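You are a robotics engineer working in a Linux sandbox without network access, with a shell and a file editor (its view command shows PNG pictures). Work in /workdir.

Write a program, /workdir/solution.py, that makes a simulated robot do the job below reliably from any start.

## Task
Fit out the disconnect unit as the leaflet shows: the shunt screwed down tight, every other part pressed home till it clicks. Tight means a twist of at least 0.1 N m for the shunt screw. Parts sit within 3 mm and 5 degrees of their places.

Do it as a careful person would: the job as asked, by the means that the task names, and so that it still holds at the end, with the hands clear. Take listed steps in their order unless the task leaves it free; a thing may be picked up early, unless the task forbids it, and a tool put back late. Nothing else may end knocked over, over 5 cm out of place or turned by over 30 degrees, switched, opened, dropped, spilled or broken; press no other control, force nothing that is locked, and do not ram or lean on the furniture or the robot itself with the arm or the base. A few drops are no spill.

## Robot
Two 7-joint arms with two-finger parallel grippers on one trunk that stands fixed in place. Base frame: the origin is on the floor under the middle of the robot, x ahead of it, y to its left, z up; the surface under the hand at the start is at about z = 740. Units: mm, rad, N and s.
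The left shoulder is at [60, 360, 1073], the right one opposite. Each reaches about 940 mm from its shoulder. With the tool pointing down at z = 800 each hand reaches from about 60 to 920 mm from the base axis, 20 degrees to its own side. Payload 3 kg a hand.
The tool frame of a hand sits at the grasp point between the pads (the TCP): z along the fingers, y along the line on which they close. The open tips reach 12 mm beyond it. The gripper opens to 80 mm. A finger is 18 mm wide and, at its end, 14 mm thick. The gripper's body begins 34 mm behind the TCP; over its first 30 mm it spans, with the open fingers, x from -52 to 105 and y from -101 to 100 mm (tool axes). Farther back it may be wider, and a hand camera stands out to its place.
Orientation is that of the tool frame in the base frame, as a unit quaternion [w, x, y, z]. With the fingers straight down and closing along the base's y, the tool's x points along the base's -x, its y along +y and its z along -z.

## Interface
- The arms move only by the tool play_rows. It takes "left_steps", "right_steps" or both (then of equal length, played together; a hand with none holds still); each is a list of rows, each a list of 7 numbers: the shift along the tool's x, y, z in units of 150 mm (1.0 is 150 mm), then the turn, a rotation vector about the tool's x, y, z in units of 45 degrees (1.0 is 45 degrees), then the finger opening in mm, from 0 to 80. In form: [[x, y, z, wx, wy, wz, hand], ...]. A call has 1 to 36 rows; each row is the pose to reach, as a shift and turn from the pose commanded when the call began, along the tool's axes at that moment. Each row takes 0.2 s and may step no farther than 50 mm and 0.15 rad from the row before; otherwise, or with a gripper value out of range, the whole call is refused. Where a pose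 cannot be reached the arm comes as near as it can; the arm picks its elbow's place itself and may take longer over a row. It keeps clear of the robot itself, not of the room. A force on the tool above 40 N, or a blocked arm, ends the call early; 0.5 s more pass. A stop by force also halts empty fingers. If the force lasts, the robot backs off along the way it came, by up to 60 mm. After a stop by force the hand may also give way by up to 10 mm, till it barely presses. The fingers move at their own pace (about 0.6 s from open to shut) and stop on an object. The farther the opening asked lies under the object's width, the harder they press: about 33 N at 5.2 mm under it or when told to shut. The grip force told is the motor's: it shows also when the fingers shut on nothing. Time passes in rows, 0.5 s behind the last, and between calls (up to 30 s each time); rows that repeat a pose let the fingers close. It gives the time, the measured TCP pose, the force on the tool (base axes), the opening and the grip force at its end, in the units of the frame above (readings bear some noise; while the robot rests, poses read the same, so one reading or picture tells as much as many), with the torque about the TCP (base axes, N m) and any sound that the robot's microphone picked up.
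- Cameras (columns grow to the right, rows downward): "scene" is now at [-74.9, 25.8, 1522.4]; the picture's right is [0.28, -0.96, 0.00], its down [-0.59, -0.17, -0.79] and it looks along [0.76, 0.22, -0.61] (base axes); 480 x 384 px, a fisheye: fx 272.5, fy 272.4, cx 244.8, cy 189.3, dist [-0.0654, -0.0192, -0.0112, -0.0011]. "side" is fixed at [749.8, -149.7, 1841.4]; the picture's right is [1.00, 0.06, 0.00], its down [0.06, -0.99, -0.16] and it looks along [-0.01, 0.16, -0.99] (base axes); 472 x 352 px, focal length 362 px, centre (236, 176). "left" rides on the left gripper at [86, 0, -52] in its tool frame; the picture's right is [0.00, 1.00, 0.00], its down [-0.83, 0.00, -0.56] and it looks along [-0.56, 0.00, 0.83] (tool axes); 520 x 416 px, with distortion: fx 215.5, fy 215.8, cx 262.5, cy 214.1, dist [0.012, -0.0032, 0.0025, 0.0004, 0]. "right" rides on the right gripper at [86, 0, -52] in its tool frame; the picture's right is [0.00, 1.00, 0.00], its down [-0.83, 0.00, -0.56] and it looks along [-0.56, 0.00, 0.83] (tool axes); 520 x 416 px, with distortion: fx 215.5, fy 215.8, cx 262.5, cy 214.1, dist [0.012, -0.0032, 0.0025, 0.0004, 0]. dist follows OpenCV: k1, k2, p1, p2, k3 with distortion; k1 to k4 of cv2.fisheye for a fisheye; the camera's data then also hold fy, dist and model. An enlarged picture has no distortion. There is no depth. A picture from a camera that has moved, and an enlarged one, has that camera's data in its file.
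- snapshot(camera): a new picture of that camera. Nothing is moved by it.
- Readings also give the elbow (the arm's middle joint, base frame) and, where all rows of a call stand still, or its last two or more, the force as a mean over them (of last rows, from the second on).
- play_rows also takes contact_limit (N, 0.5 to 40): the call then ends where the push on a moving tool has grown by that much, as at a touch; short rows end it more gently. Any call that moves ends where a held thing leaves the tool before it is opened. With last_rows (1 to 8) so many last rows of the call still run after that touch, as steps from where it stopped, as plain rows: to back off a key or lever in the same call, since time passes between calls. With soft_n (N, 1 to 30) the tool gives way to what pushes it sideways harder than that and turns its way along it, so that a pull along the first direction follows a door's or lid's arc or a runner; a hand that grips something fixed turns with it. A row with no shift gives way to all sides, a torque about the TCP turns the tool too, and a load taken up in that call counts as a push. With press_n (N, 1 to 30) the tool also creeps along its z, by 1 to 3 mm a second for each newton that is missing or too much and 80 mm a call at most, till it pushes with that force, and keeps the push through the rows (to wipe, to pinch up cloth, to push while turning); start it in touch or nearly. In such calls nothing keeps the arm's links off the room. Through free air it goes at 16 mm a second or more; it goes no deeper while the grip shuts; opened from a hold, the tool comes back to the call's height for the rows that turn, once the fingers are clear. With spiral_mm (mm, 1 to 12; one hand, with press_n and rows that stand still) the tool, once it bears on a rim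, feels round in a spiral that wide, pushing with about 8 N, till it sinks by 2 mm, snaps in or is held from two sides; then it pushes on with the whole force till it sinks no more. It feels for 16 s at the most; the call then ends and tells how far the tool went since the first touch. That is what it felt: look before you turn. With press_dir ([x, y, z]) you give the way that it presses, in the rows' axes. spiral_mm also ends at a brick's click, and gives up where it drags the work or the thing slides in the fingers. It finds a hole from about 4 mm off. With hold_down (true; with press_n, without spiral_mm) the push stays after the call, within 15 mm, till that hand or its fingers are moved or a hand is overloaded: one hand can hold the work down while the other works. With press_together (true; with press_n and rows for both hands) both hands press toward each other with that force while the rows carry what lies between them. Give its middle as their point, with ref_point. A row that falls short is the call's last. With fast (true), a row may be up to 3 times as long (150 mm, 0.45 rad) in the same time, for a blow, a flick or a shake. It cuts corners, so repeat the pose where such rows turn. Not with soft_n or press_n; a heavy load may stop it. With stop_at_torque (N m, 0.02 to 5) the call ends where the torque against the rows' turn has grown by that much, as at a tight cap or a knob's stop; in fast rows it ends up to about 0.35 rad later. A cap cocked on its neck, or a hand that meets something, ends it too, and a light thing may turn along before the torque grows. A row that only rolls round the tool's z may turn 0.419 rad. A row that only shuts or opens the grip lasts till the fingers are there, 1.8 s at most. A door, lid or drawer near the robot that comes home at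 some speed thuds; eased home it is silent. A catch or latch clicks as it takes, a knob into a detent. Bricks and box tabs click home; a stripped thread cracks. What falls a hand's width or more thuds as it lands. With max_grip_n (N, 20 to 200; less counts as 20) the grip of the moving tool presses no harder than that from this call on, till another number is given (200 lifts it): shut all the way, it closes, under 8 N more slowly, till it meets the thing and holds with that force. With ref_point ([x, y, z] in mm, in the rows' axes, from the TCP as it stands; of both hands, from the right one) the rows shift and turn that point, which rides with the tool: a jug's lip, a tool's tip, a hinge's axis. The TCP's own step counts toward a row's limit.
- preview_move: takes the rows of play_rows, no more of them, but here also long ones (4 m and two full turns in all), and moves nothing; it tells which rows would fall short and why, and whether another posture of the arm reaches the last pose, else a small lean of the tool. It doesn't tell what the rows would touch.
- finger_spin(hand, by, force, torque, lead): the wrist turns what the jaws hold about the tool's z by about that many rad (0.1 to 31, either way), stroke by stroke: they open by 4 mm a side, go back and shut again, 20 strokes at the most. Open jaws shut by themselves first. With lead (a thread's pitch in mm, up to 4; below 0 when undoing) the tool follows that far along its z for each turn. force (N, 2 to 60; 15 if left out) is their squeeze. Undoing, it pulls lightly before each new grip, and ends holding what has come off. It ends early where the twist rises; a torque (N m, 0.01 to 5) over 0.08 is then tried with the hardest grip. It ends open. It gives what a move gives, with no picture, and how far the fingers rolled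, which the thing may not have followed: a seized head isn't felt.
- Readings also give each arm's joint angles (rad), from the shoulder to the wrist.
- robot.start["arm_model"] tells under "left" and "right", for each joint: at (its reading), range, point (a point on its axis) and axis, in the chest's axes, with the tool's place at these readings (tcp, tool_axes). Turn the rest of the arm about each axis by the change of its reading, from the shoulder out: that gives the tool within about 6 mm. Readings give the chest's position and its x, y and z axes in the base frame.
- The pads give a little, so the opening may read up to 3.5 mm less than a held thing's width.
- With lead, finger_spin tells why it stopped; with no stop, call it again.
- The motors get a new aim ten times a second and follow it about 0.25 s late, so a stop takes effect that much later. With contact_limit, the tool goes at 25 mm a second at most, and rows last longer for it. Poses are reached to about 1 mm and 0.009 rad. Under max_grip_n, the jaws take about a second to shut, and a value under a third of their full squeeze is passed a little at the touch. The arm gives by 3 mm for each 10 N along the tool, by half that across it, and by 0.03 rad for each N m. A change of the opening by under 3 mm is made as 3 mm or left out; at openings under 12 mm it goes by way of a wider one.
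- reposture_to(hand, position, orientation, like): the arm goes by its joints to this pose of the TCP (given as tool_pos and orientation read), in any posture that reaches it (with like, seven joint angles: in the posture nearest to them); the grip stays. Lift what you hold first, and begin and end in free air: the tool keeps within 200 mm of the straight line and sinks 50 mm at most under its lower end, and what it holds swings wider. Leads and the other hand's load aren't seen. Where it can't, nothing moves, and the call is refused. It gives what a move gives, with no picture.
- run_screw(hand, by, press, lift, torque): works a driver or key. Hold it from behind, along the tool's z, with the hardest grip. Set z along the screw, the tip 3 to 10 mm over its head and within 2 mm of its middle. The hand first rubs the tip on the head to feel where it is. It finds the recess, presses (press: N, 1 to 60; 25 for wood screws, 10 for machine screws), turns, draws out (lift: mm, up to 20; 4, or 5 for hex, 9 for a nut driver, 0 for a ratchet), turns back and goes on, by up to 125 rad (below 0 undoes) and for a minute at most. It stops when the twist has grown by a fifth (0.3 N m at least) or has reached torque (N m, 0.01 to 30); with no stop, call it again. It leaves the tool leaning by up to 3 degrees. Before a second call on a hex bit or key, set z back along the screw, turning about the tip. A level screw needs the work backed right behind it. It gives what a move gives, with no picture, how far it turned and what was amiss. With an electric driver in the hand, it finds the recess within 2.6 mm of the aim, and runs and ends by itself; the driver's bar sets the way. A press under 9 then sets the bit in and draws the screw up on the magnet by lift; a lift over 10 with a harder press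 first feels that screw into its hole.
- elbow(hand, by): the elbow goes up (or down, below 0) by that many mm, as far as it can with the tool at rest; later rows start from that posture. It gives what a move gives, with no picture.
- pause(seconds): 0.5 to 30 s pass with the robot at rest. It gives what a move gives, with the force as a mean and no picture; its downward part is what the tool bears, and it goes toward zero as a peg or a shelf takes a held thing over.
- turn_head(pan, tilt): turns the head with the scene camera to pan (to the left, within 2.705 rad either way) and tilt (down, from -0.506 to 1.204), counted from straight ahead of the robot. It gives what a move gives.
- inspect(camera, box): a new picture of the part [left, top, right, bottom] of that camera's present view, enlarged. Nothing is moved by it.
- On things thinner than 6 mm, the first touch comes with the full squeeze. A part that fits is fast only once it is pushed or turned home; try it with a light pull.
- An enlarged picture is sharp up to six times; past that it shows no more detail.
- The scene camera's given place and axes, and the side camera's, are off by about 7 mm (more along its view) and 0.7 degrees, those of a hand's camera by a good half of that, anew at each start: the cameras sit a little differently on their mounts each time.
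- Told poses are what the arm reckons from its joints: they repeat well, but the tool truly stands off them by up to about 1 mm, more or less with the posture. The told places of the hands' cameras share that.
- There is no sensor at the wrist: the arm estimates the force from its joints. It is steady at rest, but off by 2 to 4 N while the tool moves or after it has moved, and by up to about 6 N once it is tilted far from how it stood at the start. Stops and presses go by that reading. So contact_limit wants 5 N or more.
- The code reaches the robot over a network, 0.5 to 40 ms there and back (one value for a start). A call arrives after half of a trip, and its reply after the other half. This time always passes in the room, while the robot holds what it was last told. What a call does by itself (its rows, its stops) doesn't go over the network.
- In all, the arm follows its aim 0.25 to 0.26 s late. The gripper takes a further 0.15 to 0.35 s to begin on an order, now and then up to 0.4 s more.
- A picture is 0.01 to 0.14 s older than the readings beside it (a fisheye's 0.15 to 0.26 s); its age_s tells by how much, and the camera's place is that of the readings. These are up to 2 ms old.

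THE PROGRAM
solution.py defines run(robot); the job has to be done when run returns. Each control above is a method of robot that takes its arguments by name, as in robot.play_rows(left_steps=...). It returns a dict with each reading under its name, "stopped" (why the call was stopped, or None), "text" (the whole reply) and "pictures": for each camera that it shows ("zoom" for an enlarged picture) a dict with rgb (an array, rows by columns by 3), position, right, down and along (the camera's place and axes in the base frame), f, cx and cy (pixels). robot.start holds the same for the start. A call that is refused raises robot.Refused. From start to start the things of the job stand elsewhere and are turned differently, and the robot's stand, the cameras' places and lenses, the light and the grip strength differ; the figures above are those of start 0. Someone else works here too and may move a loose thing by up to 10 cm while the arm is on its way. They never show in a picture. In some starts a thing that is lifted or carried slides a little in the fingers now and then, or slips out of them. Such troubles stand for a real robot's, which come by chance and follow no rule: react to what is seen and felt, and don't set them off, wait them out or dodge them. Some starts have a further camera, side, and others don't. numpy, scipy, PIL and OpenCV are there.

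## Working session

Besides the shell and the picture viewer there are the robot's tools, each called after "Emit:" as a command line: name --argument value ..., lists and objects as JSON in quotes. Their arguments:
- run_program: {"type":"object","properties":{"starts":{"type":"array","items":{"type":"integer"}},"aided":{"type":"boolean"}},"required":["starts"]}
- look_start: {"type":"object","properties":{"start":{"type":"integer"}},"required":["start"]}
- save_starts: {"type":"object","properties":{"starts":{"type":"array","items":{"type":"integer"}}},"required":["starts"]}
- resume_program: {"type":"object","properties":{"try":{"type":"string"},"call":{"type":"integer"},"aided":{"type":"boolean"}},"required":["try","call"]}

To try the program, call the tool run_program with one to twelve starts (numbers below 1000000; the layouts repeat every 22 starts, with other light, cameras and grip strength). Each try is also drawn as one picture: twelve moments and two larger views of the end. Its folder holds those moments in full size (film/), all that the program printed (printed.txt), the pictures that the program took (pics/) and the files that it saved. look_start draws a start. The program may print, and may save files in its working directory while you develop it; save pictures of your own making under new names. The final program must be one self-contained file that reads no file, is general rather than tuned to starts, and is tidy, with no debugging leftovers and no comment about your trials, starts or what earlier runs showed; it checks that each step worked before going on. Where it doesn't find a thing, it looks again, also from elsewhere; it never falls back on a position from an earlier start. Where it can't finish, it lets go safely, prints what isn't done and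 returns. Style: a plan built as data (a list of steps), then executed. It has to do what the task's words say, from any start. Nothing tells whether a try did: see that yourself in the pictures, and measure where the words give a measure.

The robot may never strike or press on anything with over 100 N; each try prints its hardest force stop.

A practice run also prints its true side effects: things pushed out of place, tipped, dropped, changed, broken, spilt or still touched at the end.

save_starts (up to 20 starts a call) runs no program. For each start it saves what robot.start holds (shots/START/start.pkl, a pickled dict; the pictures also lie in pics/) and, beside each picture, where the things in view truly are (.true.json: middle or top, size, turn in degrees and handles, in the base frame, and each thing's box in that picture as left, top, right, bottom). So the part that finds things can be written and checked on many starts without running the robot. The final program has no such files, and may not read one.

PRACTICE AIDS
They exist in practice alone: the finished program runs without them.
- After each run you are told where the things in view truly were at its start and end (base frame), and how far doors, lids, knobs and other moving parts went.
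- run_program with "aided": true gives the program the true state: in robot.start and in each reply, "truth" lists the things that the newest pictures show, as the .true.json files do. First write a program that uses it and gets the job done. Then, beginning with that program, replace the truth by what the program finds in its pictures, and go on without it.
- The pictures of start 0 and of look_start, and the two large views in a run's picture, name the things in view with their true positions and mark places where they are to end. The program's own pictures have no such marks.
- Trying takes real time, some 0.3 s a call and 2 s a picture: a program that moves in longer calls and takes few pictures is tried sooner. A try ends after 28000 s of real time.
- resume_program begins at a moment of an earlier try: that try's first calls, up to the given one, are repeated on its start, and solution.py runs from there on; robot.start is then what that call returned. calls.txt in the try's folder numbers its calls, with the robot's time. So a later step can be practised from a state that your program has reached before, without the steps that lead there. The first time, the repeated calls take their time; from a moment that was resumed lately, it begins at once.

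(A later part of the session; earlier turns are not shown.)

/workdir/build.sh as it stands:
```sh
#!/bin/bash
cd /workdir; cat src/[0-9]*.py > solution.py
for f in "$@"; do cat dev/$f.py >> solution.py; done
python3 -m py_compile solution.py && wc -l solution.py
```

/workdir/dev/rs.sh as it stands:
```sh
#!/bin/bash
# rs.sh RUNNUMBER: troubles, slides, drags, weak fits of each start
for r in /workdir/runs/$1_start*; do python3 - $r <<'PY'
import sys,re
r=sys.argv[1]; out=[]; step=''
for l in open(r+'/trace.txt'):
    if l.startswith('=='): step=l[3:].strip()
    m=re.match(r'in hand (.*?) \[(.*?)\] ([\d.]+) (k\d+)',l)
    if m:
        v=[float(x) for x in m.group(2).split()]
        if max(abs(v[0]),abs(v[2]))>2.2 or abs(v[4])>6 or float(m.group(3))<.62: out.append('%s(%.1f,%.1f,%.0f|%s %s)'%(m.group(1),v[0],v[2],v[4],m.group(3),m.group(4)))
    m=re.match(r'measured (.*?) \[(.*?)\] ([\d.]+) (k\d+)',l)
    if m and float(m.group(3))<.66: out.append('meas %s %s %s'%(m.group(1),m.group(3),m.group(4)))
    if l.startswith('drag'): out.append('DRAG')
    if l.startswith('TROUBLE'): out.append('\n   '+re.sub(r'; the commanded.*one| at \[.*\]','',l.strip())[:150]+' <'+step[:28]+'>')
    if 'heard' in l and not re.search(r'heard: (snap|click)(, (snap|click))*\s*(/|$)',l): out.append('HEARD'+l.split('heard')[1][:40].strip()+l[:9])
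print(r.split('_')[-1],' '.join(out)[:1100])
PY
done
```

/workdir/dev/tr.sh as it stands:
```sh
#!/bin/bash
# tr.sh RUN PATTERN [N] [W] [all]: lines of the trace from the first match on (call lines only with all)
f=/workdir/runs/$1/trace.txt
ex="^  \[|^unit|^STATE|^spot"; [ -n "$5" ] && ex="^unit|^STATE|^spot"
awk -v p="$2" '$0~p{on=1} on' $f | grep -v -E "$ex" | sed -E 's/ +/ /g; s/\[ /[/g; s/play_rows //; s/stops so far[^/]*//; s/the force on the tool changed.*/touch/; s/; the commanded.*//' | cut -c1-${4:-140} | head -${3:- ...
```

View /workdir/runs/042_start232/film.png

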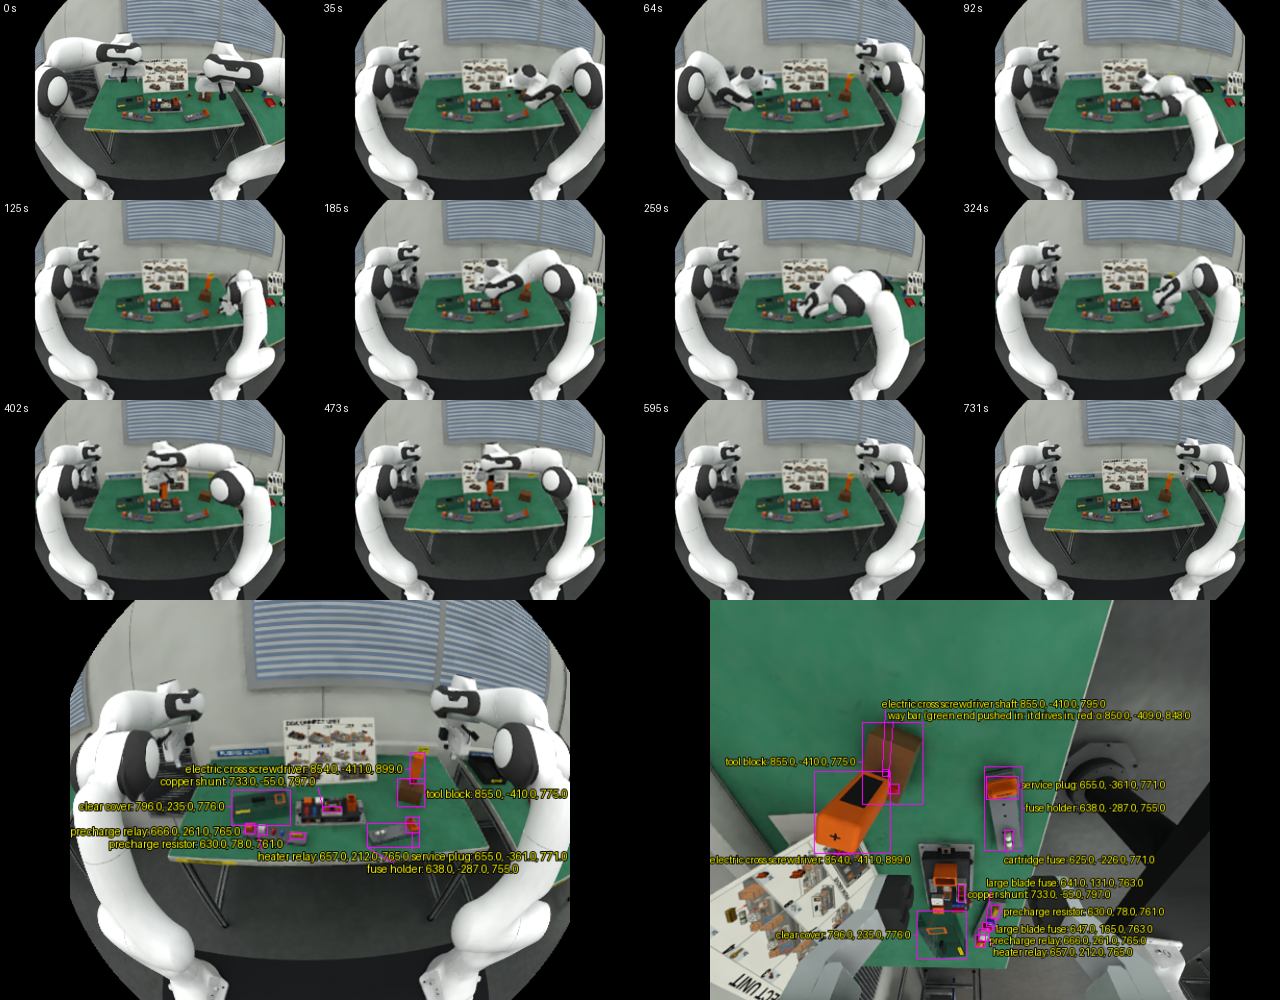

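```bash
cd /workdir && ls runs/042_start232/pics/*.png | awk -F/ '{print $4}' | awk -F_ '$1>=255' | tr '\n' ' '; sed -n '255,303p' runs/042_start232/calls.txt | tr '\n' ';'; cat runs/042_start232/pics/315_zoom.json; cat dev/mont.py
```

```text
256_zoom.png 258_zoom.png 259_zoom.png 265_zoom.png 267_zoom.png 268_zoom.png 276_zoom.png 279_zoom.png 283_zoom.png 291_zoom.png 294_zoom.png 299_zoom.png 306_zoom.png 308_zoom.png 309_zoom.png 312_zoom.png 322_zoom.png 336_zoom.png 337_zoom.png 338_zoom.png 341_zoom.png 344_zoom.png 348_zoom.png 354_zoom.png 356_zoom.png 358_zoom.png 375_zoom.png 377_zoom.png 380_zoom.png 382_zoom.png 385_zoom.png 387_zoom.png 391_zoom.png 393_zoom.png 396_zoom.png 398_zoom.png 402_zoom.png 404_zoom.png 408_zoom.png 410_zoom.png 255 532.4 s inspect;256 533.0 s preview_move;257 533.9 s play_rows;258 533.9 s inspect;259 534.1 s preview_move;260 538.1 s play_rows;261 539.2 s play_rows;262 539.9 s play_rows;263 539.9 s inspect;264 540.7 s play_rows;265 543.0 s play_rows;266 544.8 s play_rows;267 546.1 s play_rows;268 548.7 s play_rows;269 552.6 s play_rows;270 552.7 s inspect;271 557.0 s play_rows;272 557.0 s inspect;273 557.2 s inspect;274 559.0 s play_rows;275 559.7 s play_rows;276 559.7 s inspect;277 560.8 s play_rows;278 561.5 s play_rows;279 568.4 s play_rows;280 569.7 s play_rows;281 570.8 s play_rows;282 571.5 s play_rows;283 580.8 s play_rows;284 581.5 s play_rows;285 581.5 s inspect;286 582.3 s play_rows;287 584.2 s play_rows;288 585.6 s play_rows;289 586.9 s play_rows;290 588.0 s play_rows;291 589.1 s play_rows;292 590.2 s play_rows;293 595.4 s play_rows;294 595.4 s preview_move;295 595.4 s preview_move;296 599.2 s play_rows;297 599.9 s play_rows;298 599.9 s inspect;299 602.6 s inspect;300 606.0 s inspect;301 607.5 s preview_move;302 609.0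 s play_rows;303 609.0 s inspect;import sys,cv2,numpy as np
def mont(files,out,cols=3,scale=1):
    ims=[cv2.imread(f) if isinstance(f,str) else f for f in files]
    ims=[cv2.resize(i,None,fx=scale,fy=scale,interpolation=cv2.INTER_CUBIC if scale>1 else cv2.INTER_AREA) for i in ims if i is not None]
    h=max(i.shape[0] for i in ims); w=max(i.shape[1] for i in ims)
    rows=(len(ims)+cols-1)//cols
    M=np.zeros((rows*h,cols*w,3),np.uint8)
    for k,i in enumerate(ims):
        M[k//cols*h:k//cols*h+i.shape[0],k%cols*w:k%cols*w+i.shape[1]]=i
    cv2.imwrite(out,M)
if __name__=='__main__':
    mont(sys.argv[4:],sys.argv[1],int(sys.argv[2]),float(sys.argv[3]))cat: runs/042_start232/pics/315_zoom.json: No such file or directory
```

```bash
cd /workdir/runs/042_start232/pics && python3 ../../../dev/mont.py /tmp/m.png 4 0.7 322_zoom.png 336_zoom.png 337_zoom.png 338_zoom.png 341_zoom.png 344_zoom.png 348_zoom.png 354_zoom.png 356_zoom.png 358_zoom.png 375_zoom.png 377_zoom.png
```

```text
(no output)
```

View /tmp/m.png

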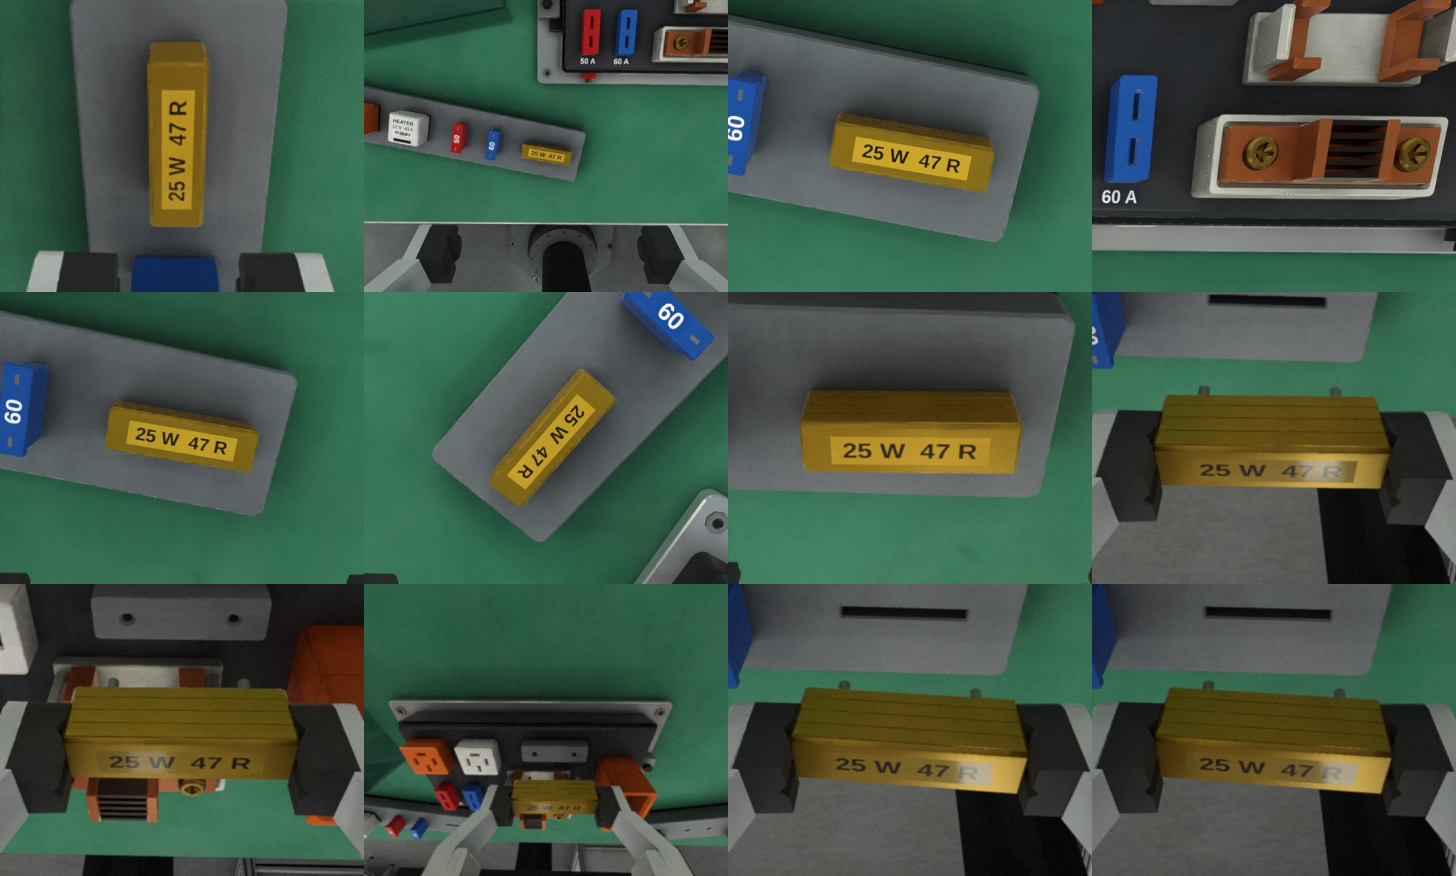

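```bash
cd /workdir && ./build.sh draw h snap && cd runs/042_start234/pics && ls *.png | tail -32 | tr '\n' ' '
```

```text
1910 solution.py
612_zoom.png 613_zoom.png 614_zoom.png 615_zoom.png 616_zoom.png 617_zoom.png 618_zoom.png 619_zoom.png 620_zoom.png 623_zoom.png 634_zoom.png 635_zoom.png 636_zoom.png 637_zoom.png 638_zoom.png 639_zoom.png 640_zoom.png 641_zoom.png 642_zoom.png 643_zoom.png 647_zoom.png 650_zoom.png 653_zoom.png 654_zoom.png 655_zoom.png 656_zoom.png 657_zoom.png 658_zoom.png 659_zoom.png 660_zoom.png 661_zoom.png 663_zoom.png 
```

Emit:
run_program --starts '[232,234]'

```text
start 232: the program ran to its end; ended at 959 s after 504 calls; force stops 0; side effects: none; picture: runs/043_start232/film.png
truly, at the start (base frame, mm): copper shunt middle [898.0, -273.0, 750.0], turned -70.0 degrees; shunt screw middle [638.0, -287.0, 762.0], turned -77.0 degrees; shunt screw middle [645.0, -316.0, 762.0], turned -77.0 degrees; cartridge fuse middle [625.0, -226.0, 771.0], turned -77.0 degrees; precharge resistor middle [631.0, 78.0, 761.0], turned -101.0 degrees; precharge relay middle [667.0, 261.0, 765.0], turned -101.0 degrees; heater relay middle [657.0, 212.0, 765.0], turned -101.0 degrees; large blade fuse middle [648.0, 164.0, 763.0], turned -101.0 degrees; large blade fuse middle [641.0, 131.0, 763.0], turned -101.0 degrees; clear cover middle [796.0, 235.0, 776.0], turned -79.0 degrees; service plug middle [655.0, -361.0, 771.0], turned -77.0 degrees; relay holder middle [648.0, 164.0, 749.0], turned -101.0 degrees; fuse holder middle [638.0, -287.0, 755.0], turned -77.0 degrees
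truly, at the end (base frame, mm): copper shunt middle [733.0, -55.0, 797.0], turned 90.0 degrees; shunt screw middle [733.0, -29.0, 791.0], turned 169.0 degrees; shunt screw middle [733.0, -81.0, 791.0], turned -179.0 degrees; cartridge fuse middle [770.0, -60.0, 793.0], turned -90.0 degrees; precharge resistor middle [807.0, -75.0, 790.0], turned 90.0 degrees; precharge relay middle [800.0, 38.0, 796.0], turned -90.0 degrees; heater relay middle [800.0, -8.0, 796.0], turned -90.0 degrees; large blade fuse middle [742.0, 42.0, 793.0], turned -90.0 degrees; large blade fuse middle [742.0, 12.0, 793.0], turned -90.0 degrees; clear cover middle [770.0, -50.0, 806.0], turned -90.0 degrees; service plug middle [769.0, -134.0, 827.0], turned -90.0 degrees; electric cross screwdriver middle [854.0, -408.0, 899.0], turned -114.0 degrees; way bar (green end pushed in: it drives in; red: o middle [850.0, -407.0, 848.0], slid to 5.0 (shut -5.0, open 5.0); electric cross screwdriver shaft middle [855.0, -410.0, 795.0], turned to -3809.4 degrees (shut 0.0, open 360.0); tool block middle [855.0, -410.0, 775.0], turned -114.0 degrees; fuse holder middle [639.0, -287.0, 755.0], turned -78.0 degrees
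truly, parts that move: way bar (green end pushed in: it drives in; red: o slides from -5 (shut) to 5 (open) mm: 5 at the start, 5 to 5 on the way, 5 at the end; electric cross screwdriver shaft turns from 0 (shut) to 360 (open) degrees: -0 at the start, -3809.4 to -0 on the way, -3809.4 at the end
press the white relay home: the left arm was stopped: stopped in row 5 (left hand): the held thing left the tool; the commanded pose is now the measured one
The unit is fitted out.

start 234: the program ran to its end; ended at 633 s after 391 calls; force stops 0; side effects: none; picture: runs/043_start234/film.png
truly, at the start (base frame, mm): copper shunt middle [858.0, -259.0, 750.0], turned -65.0 degrees; shunt screw middle [628.0, -330.0, 762.0], turned -69.0 degrees; shunt screw middle [639.0, -358.0, 762.0], turned -69.0 degrees; cartridge fuse middle [606.0, -273.0, 771.0], turned -69.0 degrees; precharge resistor middle [635.0, 178.0, 761.0], turned -85.0 degrees; precharge relay middle [618.0, 364.0, 765.0], turned -85.0 degrees; heater relay middle [622.0, 314.0, 765.0], turned -85.0 degrees; large blade fuse middle [627.0, 266.0, 763.0], turned -85.0 degrees; large blade fuse middle [630.0, 232.0, 763.0], turned -85.0 degrees; clear cover middle [870.0, 265.0, 776.0], turned -102.0 degrees; service plug middle [656.0, -401.0, 771.0], turned -69.0 degrees; fuse holder middle [628.0, -330.0, 755.0], turned -69.0 degrees; relay holder middle [627.0, 266.0, 749.0], turned -85.0 degrees; electric cross screwdriver middle [971.0, -374.0, 899.0], turned -54.0 degrees; way bar (green end pushed in: it drives in; red: o middle [967.0, -376.0, 848.0], slid to 5.0 (shut -5.0, open 5.0)
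truly, at the end (base frame, mm): copper shunt middle [733.0, -55.0, 797.0], turned -90.0 degrees; cartridge fuse middle [593.0, -275.0, 771.0], turned -64.0 degrees; precharge resistor middle [635.0, 178.0, 761.0], turned -85.0 degrees; precharge relay middle [618.0, 364.0, 765.0], turned -85.0 degrees; heater relay middle [622.0, 314.0, 765.0], turned -85.0 degrees; large blade fuse middle [627.0, 266.0, 763.0], turned -85.0 degrees; large blade fuse middle [630.0, 232.0, 763.0], turned -85.0 degrees; clear cover middle [870.0, 265.0, 776.0], turned -102.0 degrees; service plug middle [654.0, -399.0, 771.0], turned -64.0 degrees; fuse holder middle [621.0, -330.0, 755.0], turned -64.0 degrees; electric cross screwdriver middle [825.0, -260.0, 761.0], turned -82.0 degrees; relay holder middle [627.0, 266.0, 749.0], turned -85.0 degrees; tool block middle [975.0, -381.0, 775.0], turned -47.0 degrees; way bar (green end pushed in: it drives in; red: o middle [875.0, -253.0, 766.0], slid to -5.0 (shut -5.0, open 5.0); electric cross screwdriver shaft middle [928.0, -245.0, 761.0], turned to -3808.0 degrees (shut 0.0, open 360.0)
truly, parts that move: way bar (green end pushed in: it drives in; red: o slides from -5 (shut) to 5 (open) mm: 5 at the start, -5 to 5 on the way, -5 at the end; electric cross screwdriver shaft turns from 0 (shut) to 360 (open) degrees: -0 at the start, -3808.1 to -0 on the way, -3808 at the end
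put the driver back: the right arm was stopped: stopped in row 9 (right hand): the held thing left the tool; the commanded pose is now the measured one
put the driver back: it found no way there; nothing moved
put back what is held: it found no way there; nothing moved
put the driver back: it found no way there; nothing moved
put the driver back: it found no way there; nothing moved
put back what is held: it found no way there; nothing moved
put the driver back: it found no way there; nothing moved
put the driver back: it found no way there; nothing moved
put back what is held: it found no way there; nothing moved
Not done: put the driver back; press the resistor home; press the cartridge fuse home; press the white relay home; press the orange relay home; press the blue fuse home; press the red fuse home; press the cover home; press the service plug home
take the hands away: it found no way there; nothing moved
take the hands away: it found no way there; nothing moved
put back what is held: it found no way there; nothing moved
take the hands away: it found no way there; nothing moved
take the hands away: it found no way there; nothing moved
put back what is held: it found no way there; nothing moved
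```

```bash
cd /workdir; dev/rs.sh 043; dev/tr.sh 043_start234 "== put the driver back" 90 190 all
```

```text
start232 
   TROUBLE 1 the left arm was stopped: stopped in row 5 (left hand): the held thing left the tool call 312 <press the white relay home> meas white relay 0.65 k059
start234 driver(3.1,-0.8,-2|0.89 k015) driver(3.3,-1.3,-2|0.87 k033) meas block 0.0 k035 HEARD: thud / stopped in row 9 (right hand):  [245] 3 
   TROUBLE 1 the right arm was stopped: stopped in row 9 (right hand): the held thing left the tool call 245 <put the driver back> meas driver 0.05 k036 driver(2.3,1.8,-0|0.83 k044) 
   TROUBLE 2 it found no way there; nothing moved call 319 <put the driver back> 
   TROUBLE 3 it found no way there; nothing moved call 322 <put back what is held> 
   TROUBLE 4 it found no way there; nothing moved call 325 <put the driver back> 
   TROUBLE 5 it found no way there; nothing moved call 328 <put the driver back> 
   TROUBLE 6 it found no way there; nothing moved call 331 <put back what is held> 
   TROUBLE 7 it found no way there; nothing moved call 334 <put the driver back> 
   TROUBLE 8 it found no way there; nothing moved call 337 <put the driver back> 
   TROUBLE 9 it found no way there; nothing moved call 340 <put back what is held> 
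   TROUBLE 10 it found no way there; nothing moved call 342 <take the hands away> 
   TROUBLE 11 it found no way there; 
== put the driver back
in hand driver [0.04 0.01 -0.03 -0.01 -0.14 0.02] 0.99 k027
pass driver right [0.09 0.61 200.1 0. 179.9 90.25] (array([-1.97, 0. , 129.65, 0. , 80. , -0. ]), 42, np.float64(12.647547729229647))
preview right [660.78 -30.74 995.22 0. 179.9 30.25] every row is in reach
 [184] 283.7 r p[660.6, -29.8, 996.1] F[0.4, -0.5, -3.8] o42.0 g38.9 
joints right [0.05 0.55 0.56 1.57 -0.32 1.11 0.16]
in hand driver [0.02 -0.04 0.11 0.02 -0.03 -0.04] 0.97 k028
preview left [659.04 -28.71 925.54 -0.11 79.75 -59.83] every row is in reach
 [187] 288.3 l p[603.9, 65.0, 905.9] F[-2.3, 2.3, 0.0] o50.9 g0.0 
joints left [-0.22 0.64 0.48 2.24 2.23 1.34 -3.08]
 [188] 289.4 l p[635.8, 9.0, 917.1] F[0.0, 2.6, 1.7] o50.9 g0.1 
meeting left driver [-1.26 0.01 0.01 0.12 0.26 0.08] 1.0 k029
 [190] 290.3 l p[641.0, 0.9, 919.0] F[-1.2, 3.1, 1.3] o50.9 g0.0 
 [191] 292.7 l {'contact_limit': 10} p[658.2, -28.0, 925.8] F[-2.2, 3.7, 1.7] o50.9 g0.1 
 [192] 294.5 l p[658.4, -28.0, 925.8] F[-2.5, 3.6, 1.7] o42.0 g38.9 
 [193] 295.6 r p[660.3, -31.0, 995.8] F[1.7, 1.0, 0.0] o50.9 g0.1 
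 [194] 298.1 r p[660.1, -30.9, 1106.2] F[1.4, 0.8, -1.1] o50.9 g0.0 
 [195] 301.9 r p[719.3, -470.0, 1070.4] F[1.7, 0.7, -1.0] o50.9 g0.0 
in hand driver [0.02 0.14 -0.35 -0. -0.15 -0.09] 1.0 k030
pass driver left [-1.89 -0.14 129.99 0.08 80.26 0.01] (array([-0. , -1.93, 203.52, 0. , 105. , 90. ]), 42, np.float64(10.833071365451623))
preview left [659.97 -28.7 943.23 0.08 80.26 -44.99] every row is in reach
 [198] 303.9 l p[659.6, -28.6, 943.4] F[-1.4, 1.3, -2.6] o42.0 g39.2 
joints left [-0.05 0.69 0.57 2.04 2.69 1.15 -3.26]
in hand driver [0.04 0. -0.06 -0. 0.06 -0.04] 1.0 k031
preview right [659.63 -31.24 1016.88 0.02 104.96 45.1 ] every row is in reach
 [201] 308.1 r p[584.4, -106.5, 1045.6] F[-0.8, 0.2, -1.7] o50.9 g0.0 
joints right [-0.67 -0.07 1.06 2.41 2.47 0.66 -2.62]
 [202] 309.4 r p[628.4, -61.9, 1029.5] F[0.2, 0.3, -2.0] o50.9 g0.0 
meeting right driver [1.07 -0.39 -0.17 -0.34 0.09 -0.12] 0.89 k032
 [204] 310.2 r p[636.8, -54.5, 1026.6] F[-0.2, -0.1, -2.3] o50.9 g0.1 
 [205] 312.5 r {'contact_limit': 10} p[660.8, -31.1, 1017.5] F[0.3, 0.4, -1.6] o50.9 g0.0 
 [206] 314.8 r p[660.9, -31.4, 1017.5] F[0.5, 1.1, -1.5] o42.0 g39.0 
 [207] 315.9 l p[659.6, -28.6, 943.2] F[-1.7, 2.4, 0.4] o50.9 g0.1 
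 [208] 318.4 l p[582.9, 47.7, 924.2] F[1.5, 0.3, 0.9] o50.9 g0.0 
 [209] 323.2 l p[718.2, 470.1, 1070.6] F[0.8, -0.8, 0.2] o50.9 g0.0 
in hand driver [3.3 0.26 -1.33 0.08 -2.34 -0.04] 0.87 k033
 [211] 328.4 r p[857.0, -379.2, 1044.8] F[0.4, 0.3, -5.6] o42.0 g38.9 
joints right [-0.65 0.7 0.74 1.57 1.48 0.41 -2.15]
in hand driver [-0.02 0.08 0.07 0.06 0.08 -0.05] 0.84 k034
measured block [0. 0. 0. 0. 0. 0.] 0.0 k035
 [214] 336.8 r p[641.8, -237.3, 1016.9] F[2.4, 0.3, -3.0] o42.0 g38.9 
 [215] 337.8 r p[635.7, -233.1, 1015.4] F[1.4, 0.3, -4.3] o42.0 g39.2 
joints right [-0.19 0.06 0.32 2.36 -0.95 0.11 -2.1 ]
 [225] 350.5 r p[713.3, -384.9, 1061.8] F[2.3, 0.0, -4.7] o42.0 g38.9 
joints right [-0.84 0.28 0.76 1.93 -2.7 0.04 -0.65]
 [235] 361.1 r p[755.2, -63.2, 990.0] F[2.1, 0.3, -4.7] o42.0 g39.0 
joints right [-0.09 0.62 0.6 1.67 -1.06 0.6 -2.01]
 [245] 372.5 r p[728.8, -296.5, 998.1] F[1.0, 0.7, -1.4] o2.3 g0.1 heard: thud / stopped in row 9 (right hand): the held thing left the tool
TROUBLE 1 the right arm was stopped: stopped in row 9 (right hand): the held thing left the tool
 [246] 373.6 l p[717.8, 470.0, 1070.8] F[1.5, 0.5, 1.2] o50.9 g0.1 
 [247] 374.7 r p[728.8, -296.4, 998.1] F[1.3, 0.6, -1.4] o0.0 g29.8 
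== put the driver back
 [248] 376.3 r p[636.3, -233.7, 1014.6] F[1.8, -0.5, -0.3] o80.0 g0.1 
joints right [-0.41 0.07 0.54 2.35 -1.03 0.12 -2.05]
 [258] 390.6 r p[955.0, -375.3, 1030.7] F[-0.3, 0.6, -2.8] o63.1 g0.0 
 [259] 392.1 r p[973.6, -383.3, 994.6] F[0.9, -0.3, -2.1] o63.1 g0.1 
joints right [-0.47 1.28 0.96 0.93 0.68 0.21 -1.69]
measured driver [1.68 -1.96 0.04 0. -0. 1.27] 0.05 k036
preview right [864.86 -374.3 927.98 -0. -145. 180. ] right hand would fall short: row 6, 7, 8, 9, 10, 11, 12, 13, 14, 15, 16, 17, 18, 19, 20, 21, 22, 23, 24, 25, 26, 27, 28, 29, 30, 31 (row 
preview right [817.83 -374.3 909.25 -0. -130. 180. ] right hand would fall short: row 4, 5, 6, 7, 8, 9, 10, 11, 12, 13, 14 (row 4: the arm is stretched; short by 4.0 mm and 0.087 rad; anothe
preview right [777.25 -374.3 878.99 -0. -115. 180. ] right hand would fall short: row 5, 6, 7, 8, 9, 10, 11, 12 (row 5: the arm is stretched; short by 11.0 mm and 0.175 rad; another posture 
preview right [863.82 -374.61 987.97 -0. -145. 180. ] right hand would fall short: row 6, 7, 8, 9, 10, 11, 12, 13, 14, 15, 16, 17, 18, 19, 20, 21, 22, 23, 24, 25, 26, 27, 28, 29, 30, 31, 32 
preview right [801.3 -374.61 966.93 -0. -130. 180. ] right hand would fall short: row 5, 6, 7, 8, 9, 10, 11, 12, 13, 14 (row 5: the arm is stretched; short by 8.0 mm and 0.209 rad; another p
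preview right [746.36 -374.61 930.42 -0. -115. 180. ] right hand would fall short: row 5, 6, 7, 8, 9, 10, 11 (row 5: the arm is stretched; short by 4.0 mm and 0.087 rad; another posture of t
preview right [885.95 -331.5 927.98 0. -145. 120. ] right hand would fall short: row 7, 8, 9, 10, 11, 12, 13, 14, 15, 16, 17, 18, 19, 20, 21, 22, 23, 24, 25, 26 (row 7: the arm is stretched;
preview right [862.43 -290.77 909.25 -0. -130. 120. ] right hand would fall short: row 8, 9, 10, 11, 12, 13, 14, 15, 16, 17, 18, 19, 20, 21, 22, 23, 24, 25 (row 8: the arm is stretched; shor
preview right [842.14 -255.63 878.99 -0. -115. 120. ] right hand would fall short: row 9, 10, 11, 12, 13, 14, 15, 16, 17, 18, 19, 20, 21, 22, 23, 24, 25 (row 9: the arm is stretched; short b
preview right [885.16 -330.75 987.97 0. -145. 120. ] right hand would fall short: row 7, 8, 9, 10, 11, 12, 13, 14, 15, 16, 17, 18, 19, 20, 21, 22, 23, 24, 25, 26, 27 (row 7: the arm is stret
preview right [853.9 -276.61 966.93 -0. -130. 120. ] right hand would fall short: row 8, 9, 10, 11, 12, 13, 14, 15, 16, 17, 18, 19, 20, 21, 22, 23, 24, 25 (row 8: the arm is stretched; short
preview right [826.43 -229.03 930.42 -0. -115. 120. ] right hand would fall short: row 9, 10, 11, 12, 13, 14, 15, 16, 17, 18, 19, 20, 21, 22, 23, 24 (row 9: the arm is stretched; short by 5.
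 [273] 400.0 r p[654.8, -241.6, 1014.1] F[1.3, 0.1, 0.4] o80.0 g0.1 
 [274] 401.1 r p[635.8, -233.8, 1014.7] F[1.8, 1.2, 0.0] o80.0 g0.1 
joints right [-0.35 0.07 0.48 2.35 -1. 0.12 -2.07]
lead driver [818.53 -304.31 763.64 66.48 69.98 152.94] 0.85 k037
preview right [648.41 -224.13 860.61 -0. -160. 180. ] every row is in reach
 [286] 457.5 r p[648.4, -224.0, 860.4] F[1.3, 0.9, 0.2] o80.0 g0.0 
joints right [-0.34 0.49 0.5 2.17 -0.96 0.3 -2.17]
preview right [678.61 -201.45 860.61 -0. -160. 60. ] every row is in reach
 [289] 481.3 r p[678.4, -201.1, 860.2] F[-0.2, -0.5, -0.6] o80.0 g0.1 
joints right [0.11 0.69 0.25 1.6 -0.42 1.17 -0.5 ]
fallen driver [528.47 -143.09 763.13 -0.38 89.87 -29.26] 0.81 k038
fallen driver [528.47 -143.09 763.13 -0.38 89.87 -29.26] 0.81 k039
 [291] 514.2 r p[719.7, -470.5, 1070.1] F[1.0, 1.6, -1.0] o80.0 g0.0 
 [292] 520.2 l p[641.4, -206.0, 817.2] F[1.0, 0.1, 0.5] o50.9 g0.0 
joints left [0.75 1.11 0.05 1.02 -0.11 0.84 0.33]
measured driver [1.13 0.65 0.46 -0.09 0.39 0.37] 1.0 k040
seen driver [1.13 0.65 0.46 -0.09 0.39 0.37] tool [641.38 -205.36 770.28 -0.01 170.26 -29.17] 42
 [294] 521.2 l p[642.2, -205.7, 795.1] F[0.8, 1.1, 0.9] o50.9 g0.1 
 [295] 523.2 l {'contact_limit': 10} p[642.3, -205.4, 770.2] F[0.5, 1.1, 1.9] o50.9 g0.0 
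 [296] 525.0 l p[642.2, -205.5, 770.3] F[-0.2, 0.9, 1.1] o42.0 g39.6 
```

View /workdir/runs/043_start234/film.png

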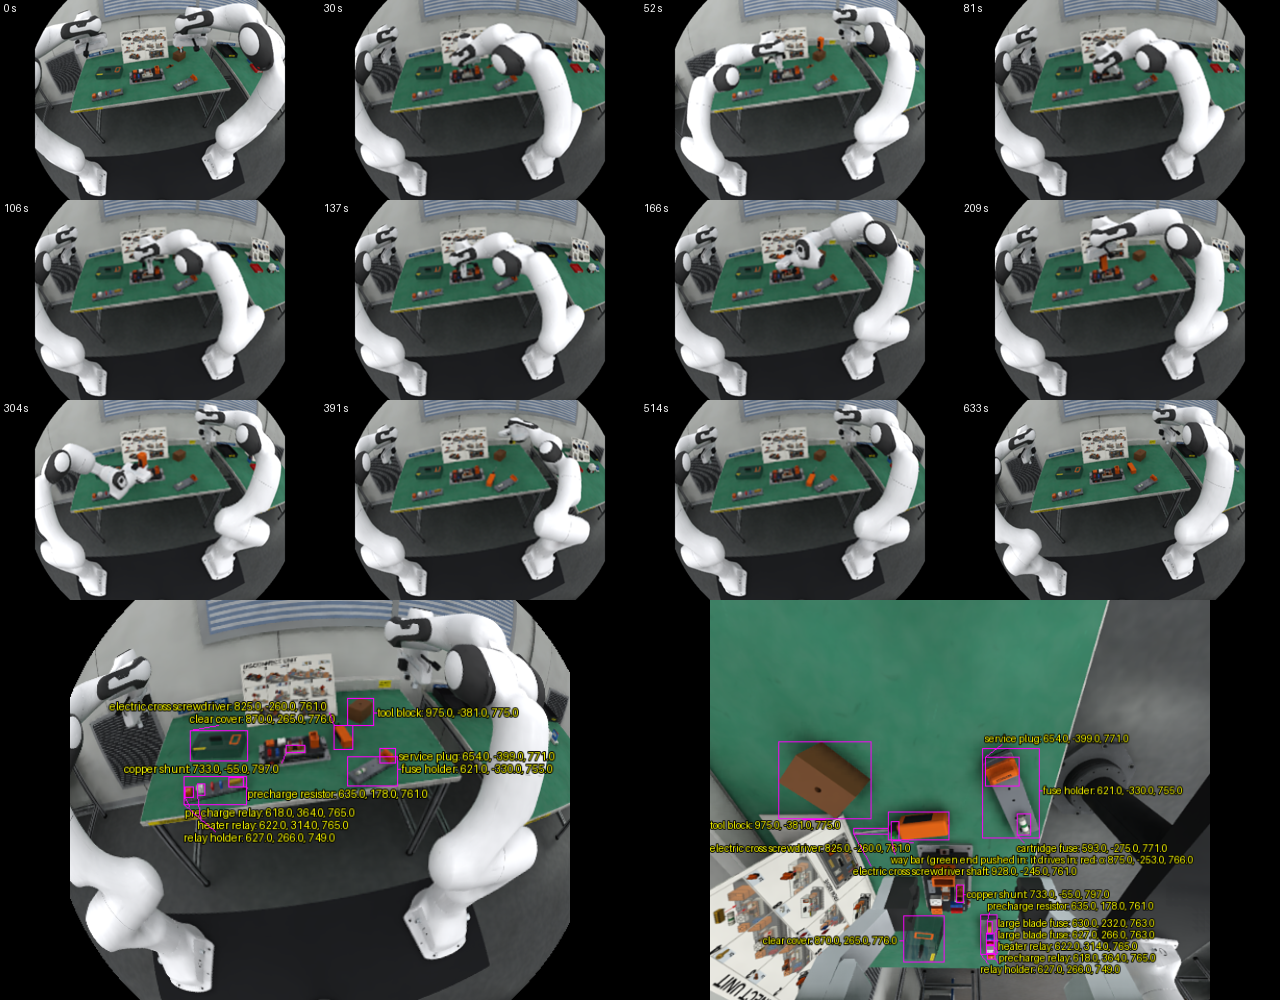

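```bash
cd /workdir && dev/tr.sh 043_start234 "\\\[296\\\]" 45 230 all; cd runs/043_start234; python3 ../../dev/mont.py /tmp/m.png 3 0.6 k034.jpg k035.jpg k036.jpg k038.jpg k039.jpg k040.jpg; grep -n "spot block" trace.txt; grep -n -B3 -A12 "seen driver" trace.txt | head -30 | cut -c1-200
```

```text
 [296] 525.0 l p[642.2, -205.5, 770.3] F[-0.2, 0.9, 1.1] o42.0 g39.6 
 [297] 528.3 l {'contact_limit': 12} p[641.8, -205.2, 838.5] F[1.7, -0.5, -3.2] o42.0 g38.9 
 [298] 529.2 l p[641.5, -205.3, 869.2] F[1.0, 1.1, -3.3] o42.0 g38.5 
in hand driver [-0.09 0.53 -0.09 0.02 -0.11 0.07] 0.97 k041
pass driver left [-8.68 -0.12 129.19 -0.25 80. 0.06] (array([-0. , -1.62, 204.18, -0. , 126. , 90. ]), 42, np.float64(14.053122750555776))
preview left [657.46 -26.4 942.51 -0.25 80. -44.94] left hand would fall short: row 11, 12, 13, 14, 15, 16 (row 11: joint 5 at its end (1 is at the shoulder); short by 13.0 mm and 0.105 rad; another posture of the arm reaches the 
preview left [656.62 -27.18 942.51 -0.25 80. -29.94] left hand would fall short: row 10, 11, 12, 13, 14 (row 10: joint 2, 5 at its end (1 is at the shoulder); short by 15.0 mm and 0.14 rad; another posture of the arm reaches the l
preview left [656. -28.15 942.51 -0.25 80. -14.94] left hand would fall short: row 11, 12, 13, 14, 15 (row 11: joint 5, 7 at its end (1 is at the shoulder); short by 6.0 mm and 0.052 rad; another posture of the arm reaches the las
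preview left [660.75 -25.66 942.51 -0.25 80. -89.94] every row is in reach
 [304] 535.3 l p[661.2, -26.0, 942.2] F[-4.1, 1.2, -2.6] o42.0 g38.8 
joints left [-0.69 1.72 1.41 1.8 0.41 0.52 -2.15]
in hand driver [0. 0. 0.04 -0.01 0.14 -0.05] 1.0 k042
preview right [659.58 -34.63 1017.2 -0.04 125.89 0.16] every row is in reach
 [307] 540.4 r p[570.1, -35.5, 1081.9] F[1.1, -0.8, -1.1] o50.9 g0.0 
joints right [-0.96 -0.65 1.55 2.4 0.18 0.02 0.67]
 [308] 545.3 r p[719.8, -470.7, 1069.2] F[1.5, 0.7, -1.9] o50.9 g0.1 
 [309] 550.1 r p[569.9, -35.1, 1081.5] F[2.2, 0.4, -1.1] o50.9 g0.0 
joints right [-0.96 -0.63 1.53 2.4 0.04 0.01 0.78]
 [310] 551.2 r p[623.3, -34.6, 1043.4] F[1.5, -0.1, -1.1] o50.9 g0.1 
meeting right driver [1.17 -0.97 -0.45 -0.5 0.04 0.31] 0.93 k043
 [312] 552.1 r p[631.5, -35.6, 1037.9] F[0.8, -0.6, -0.6] o50.9 g0.1 
 [313] 554.4 r {'contact_limit': 10} p[660.4, -35.9, 1016.4] F[1.4, 0.0, -1.0] o50.9 g0.1 
 [314] 556.2 r p[660.5, -36.1, 1016.7] F[1.2, 0.5, -1.1] o42.0 g38.9 
 [315] 557.4 l p[661.3, -25.7, 942.6] F[-1.7, 2.8, 0.4] o50.9 g0.1 
 [316] 559.9 l p[660.9, 82.3, 923.3] F[-2.5, 1.8, 1.4] o50.9 g0.1 
 [317] 563.6 l p[719.4, 470.3, 1070.3] F[0.3, 0.2, -0.1] o50.9 g0.0 
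in hand driver [2.29 0.07 1.76 0.17 -0.41 -0.12] 0.83 k044
 [319] 569.7 r p[719.8, -470.9, 1219.6] F[0.4, 0.9, -3.4] o42.0 g39.1 
UNWIND right [-2.69 -0.57 2.16 1.11 0.47 1.68 -1.96] [719.8 -470.9 1219.6 0. 179.84 89.92]
TROUBLE 2 it found no way there; nothing moved at ['return_driver', 'travel', 'park', 'unwind', 'g', 'call', '_answer'] call 319
 [320] 570.9 l p[719.5, 469.9, 1070.0] F[1.0, 1.3, 0.8] o50.9 g0.1 
 [321] 572.0 r p[719.9, -470.7, 1219.6] F[0.5, 0.9, -3.3] o42.0 g39.1 
UNWIND right [-2.69 -0.57 2.16 1.11 0.47 1.68 -1.96] [719.9 -470.7 1219.6 0. 179.84 89.92]
== put back what is held
in hand driver [0.06 0.04 -0.06 -0.03 0.26 0.04] 0.88 k045
UNWIND right [-2.69 -0.57 2.16 1.11 0.47 1.68 -1.96] [719.9 -470.7 1219.6 0. 179.84 89.92]
TROUBLE 3 it found no way there; nothing moved at ['empty_hands', 'return_driver', 'travel', 'park', 'unwind', 'g', 'call', '_answer'] call 322
 [323] 574.1 l p[719.5, 469.9, 1070.0] F[1.1, 1.3, 1.0] o50.9 g0.1 
 [324] 575.2 r p[719.9, -470.7, 1219.6] F[0.4, 0.8, -3.4] o42.0 g38.8 
UNWIND right [-2.69 -0.57 2.16 1.11 0.47 1.68 -1.96] [719.9 -470.7 1219.6 0. 179.84 89.92]
== put the driver back
in hand driver [0.02 0.01 -0.07 0.03 -0.06 0.01] 0.86 k046
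UNWIND right [-2.69 -0.57 2.16 1.11 0.47 1.68 -1.96] [719.9 -470.7 1219.6 0. 179.84 89.92]
TROUBLE 4 it found no way there; nothing moved at ['return_driver', 'travel', 'park', 'unwind', 'g', 'call', '_answer'] call 325
 [326] 577.4 l p[719.5, 469.9, 1070.0] F[1.0, 1.3, 0.9] o50.9 g0.1 
10:spot block [ 967.51 -379.25  738.89  125.41] 0.83
11:spot block [ 966.02 -381.62  739.35 -145.05] 0.1
12:spot block [ 967.43 -379.13  738.94  125.43] 0.83
13:spot block [ 963.54 -371.15  740.32 -145.28] 0.01
14:spot block [ 967.46 -379.17  738.91  125.42] 0.83
15:spot block [ 960.45 -379.71  739.97 -147.06] 0.1
16:spot block [ 943.14 -374.96  739.06   35.45] 0.4
17:spot block [ 946.58 -373.51  740.05  123.6 ] 0.08
18:spot block [ 966.85 -377.15  739.77   71.78] 0.05
19:spot block [ 966.95 -377.7   739.29  161.66] 0.04
20:spot block [ 953.95 -378.21  740.41  103.83] 0.13
21:spot block [ 953.79 -383.43  739.99 -170.41] 0.02
22:spot block [ 949.91 -377.01  739.87  103.98] 0.15
23:spot block [ 948.61 -374.78  739.92 -166.62] 0.01
24:spot block [ 977.43 -383.08  739.17   54.54] 0.26
25:spot block [ 972.46 -381.43  739.45  136.67] 0.05
329:spot block [ 970.47 -375.29  739.64  125.7 ] 0.45
330:spot block [ 969.85 -376.11  740.06 -142.95] 0.04
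331:spot block [ 895.41 -150.    740.06    6.66] 0.24
332:spot block [ 896.36 -150.43  740.08   92.77] 0.01
333:spot block [ 969.27 -374.6   740.7   125.9 ] 0.46
334:spot block [ 962.49 -362.76  740.01 -145.46] 0.01
335:spot block [ 912.19 -166.79  739.74   92.73] 0.15
336:spot block [ 912.18 -166.53  739.8  -178.98] 0.06
337:spot block [ 960.39 -380.46  740.09  138.91] 0.18
338:spot block [ 955.85 -384.78  739.47 -144.31] 0.13
339:spot block [ 540.45 -191.67  739.81    6.77] 0.26
340:spot block [ 539.37 -190.23  739.9   100.59] 0.02
341:spot block [ 912.84 -321.65  739.65   89.42] 0.22
342:spot block [ 914.31 -322.26  740.    176.63] 0.0
343:spot block [ 892.97 -338.25  739.78  171.22] 0.19
344:spot block [ 896.13 -337.64  740.09  -94.57] 0.01
347:spot block [ 669.5  -363.36  740.05   89.47] 0.22
348:spot block [ 671.62 -361.49  740.04  177.78] 0.0
349:spot block [ 669.16 -404.23  740.13   89.5 ] 0.25
350:spot block [ 671.46 -402.98  740.    179.01] 0.0
351:spot block [ 838.21 -310.05  739.86   12.47] 0.26
352:spot block [ 837.52 -306.11  740.01   99.39] 0.0
353:spot block [ 828.02 -307.52  740.02   12.54] 0.01
354:spot block [ 827.29 -307.58  739.98  102.96] 0.0
355:spot block [ 844.87 -483.84  739.75  164.3 ] 0.25
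356:spot block [ 850.81 -484.94  740.02 -103.72] 0.01
357:spot block [ 784.81 -312.47  740.21    9.57] 0.01
358:spot block [ 785.93 -317.43  740.02  102.47] 0.0
359:spot block [ 814.68 -475.32  739.97  164.3 ] 0.26
360:spot block [ 816.17 -475.97  740.05 -103.3 ] 0.01
361:spot block [ 839.01 -482.19  739.87  164.3 ] 0.25
362:spot block [ 842.84 -481.61  740.   -100.44] 0.0
365:spot block [ 971.24 -377.    738.71  124.92] 0.56
366:spot block [ 971.79 -374.9   739.66 -145.97] 0.02
367:spot block [ 970.68 -376.15  739.69  124.78] 0.54
368:spot block [ 961.06 -361.49  739.78 -144.21] 0.12
369:spot block [ 970.82 -376.53  739.23  124.74] 0.55
370:spot block [ 946.52 -372.37  739.25 -144.88] 0.33
371:spot block [ 946.4  -372.22  739.5    35.25] 0.3
372:spot block [ 949.51 -374.33  740.    124.96] 0.0
373:spot block [ 971.17 -376.69  738.95  125.03] 0.55
374:spot block [ 975.3  -368.23  739.96 -135.  ] 0.0
375:spot block [ 961.17 -382.64  741.16  110.91] 0.27
376:spot block [ 963.03 -384.76  739.84 -162.01] 0.0
377:spot block [960.22   1.24 739.88   5.41] 0.23
378:spot block [959.49   0.69 739.8   96.92] 0.01
379:spot block [ 960.12 -148.36  740.06  172.98] 0.23
380:spot block [ 959.48 -147.37  739.97  -96.11] 0.03
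389:spot block [ 975.22 -382.68  739.45  132.65] 0.83
390:spot block [ 975.31 -381.4   740.   -136.34] 0.03
391:spot block [ 975.11 -382.61  739.52  132.67] 0.83
392:spot block [ 965.   -385.35  740.01 -132.23] 0.11
393:spot block [ 975.06 -382.57  739.6   132.68] 0.83
394:spot block [ 962.82 -369.76  740.08 -137.24] 0.13
395:spot block [ 973.99 -377.72  741.32   73.21] 0.17
396:spot block [ 973.48 -382.19  740.18  165.07] 0.04
397:spot block [ 950.64 -381.59  739.45   42.66] 0.4
398:spot block [ 950.11 -383.49  739.84  132.15] 0.0
399:spot block [ 972.1  -387.65  739.69  114.17] 0.14
400:spot block [ 974.31 -383.39  740.12 -163.95] 0.08
401:spot block [ 677.39 -209.19  739.9   150.77] 0.32
402:spot block [ 678.57 -210.56  740.04 -117.05] 0.0
403:spot block [ 961.26 -384.31  740.53  114.44] 0.16
404:spot block [ 956.53 -382.18  739.74 -152.33] 0.12
424:spot block [ 975.37 -382.6   739.76  132.67] 0.82
425:spot block [ 975.97 -381.77  740.09 -138.02] 0.04
426:spot block [ 975.14 -382.46  739.96  132.72] 0.82
427:spot block [ 962.97 -369.93  740.09 -137.28] 0.13
428:spot block [ 975.24 -382.53  739.85  132.69] 0.81
429:spot block [ 965.36 -378.3   740.02 -136.81] 0.0
430:spot block [ 974.29 -377.74  741.32   73.17] 0.15
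431:spot block [ 973.97 -382.92  740.28  163.02] 0.05
432:spot block [ 951.02 -381.63  739.37   42.69] 0.39
433:spot block [ 953.83 -380.59  740.    130.02] 0.0
434:spot block [ 972.26 -387.51  739.95  115.18] 0.14
435:spot block [ 974.54 -383.66  740.11 -163.38] 0.09
436:spot block [ 677.36 -209.32  739.85  150.77] 0.33
437:spot block [ 678.02 -211.84  739.99 -117.55] 0.0
438:spot block [ 661.72 -237.18  739.96  150.91] 0.32
439:spot block [ 662.46 -236.54  740.06 -116.29] 0.0
209-  [122] 146.3 play_rows r  p[966.8, -379.8, 994.5] F[0.8, -0.9, -2.1] o50.5 g0.1 
210-joints right [-0.39  1.17  0.67  0.91  1.02  0.45 -1.81]
211-measured driver [-2.34  5.68  1.2   0.09  0.04 -2.72] 0.91 k013
212:seen driver [-2.34  5.68  1.2   0.09  0.04 -2.72] tool [ 968.9  -375.28  950.71    0.03  104.91   32.71] 42
213-  [124] 147.7 play_rows r  p[969.9, -374.2, 995.7] F[1.2, -0.5, -2.6] o50.5 g0.0 
214-joints right [-0.37  1.18  0.68  0.91  1.04  0.38 -1.81]
215-measured driver [-0.1   0.35  0.42  0.07 -0.02  2.86] 0.98 k014
216:seen driver [-0.1   0.35  0.42  0.07 -0.02  2.86] tool [ 968.95 -375.17  951.13    0.02  104.84   35.57] 42
217-  [126] 148.6 play_rows r  p[969.4, -374.5, 976.0] F[0.2, -0.6, -1.6] o50.5 g0.1 
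218-  [127] 150.6 play_rows r {'contact_limit': 10} p[969.3, -374.9, 950.8] F[0.8, -1.3, -2.3] o50.5 g0.1 
219-  [128] 152.4 play_rows r  p[969.3, -374.9, 950.8] F[0.9, -1.3, -2.3] o42.0 g39.2 
220-  [129] 155.7 play_rows r {'contact_limit': 30} p[969.5, -374.6, 1019.1] F[0.1, 1.1, -5.9] o42.0 g39.4 
221-  [130] 156.6 play_rows r  p[970.2, -375.2, 1048.9] F[0.3, 0.5, -5.9] o42.0 g38.8 
222-  [131] 157.4 play_rows r  p[968.3, -374.6, 1051.1] F[1.1, 0.2, -5.9] o42.0 g38.8 
223-in hand driver [ 3.13  0.22 -0.78  0.04 -1.78  0.04] 0.89 k015
224-pass driver right [  0.2    0.18 206.01   0.02 107.02  90.17] (array([ -1.97,   0.  , 129.65,   0.  ,  80.  ,  -0.  ]), 42, np.float64(2.106950708601979))
225-preview right [660.83 -30.7  998.18   0.02 107.02  45.17] every row is in reach
226-  [134] 166.0 play_rows r  p[661.4, -30.1, 998.1] F[0.0, 0.3, -5.4] o42.0 g39.1 
227-joints right [-0.37  0.51  0.89  1.97  2.65  0.38 -3.16]
228-in hand driver [ 0.04  0.09  0.07  0.09 -0.02 -0.04] 0.86 k016
--
450-  [292] 520.2 play_rows l  p[641.4, -206.0, 817.2] F[1.0, 0.1, 0.5] o50.9 g0.0 
451-joints left [ 0.75  1.11  0.05  1.02 -0.11  0.84  0.33]
452-measured driver [ 1.13  0.65  0.46 -0.09  0.39  0.37] 1.0 k040
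453:seen driver [ 1.13  0.65  0.46 -0.09  0.39  0.37] tool [ 641.38 -205.36  770.28   -0.01  170.26  -29.17] 42
454-  [294] 521.2 play_rows l  p[642.2, -205.7, 795.1] F[0.8, 1.1, 0.9] o50.9 g0.1 
455-  [295] 523.2 play_rows l {'contact_limit': 10} p[642.3, -205.4, 770.2] F[0.5, 1.1, 1.9] o50.9 g0.0 
456-  [296] 525.0 play_rows l  p[642.2, -205.5, 770.3] F[-0.2, 0.9, 1.1] o42.0 g39.6 
457-  [297] 528.3 play_rows l {'contact_limit': 12} p[641.8, -205.2, 838.5] F[1.7, -0.5, -3.2] o42.0 g38.9 
458-  [298] 529.2 play_rows l  p[641.5, -205.3, 869.2] F[1.0, 1.1, -3.3] o42.0 g38.5 
```

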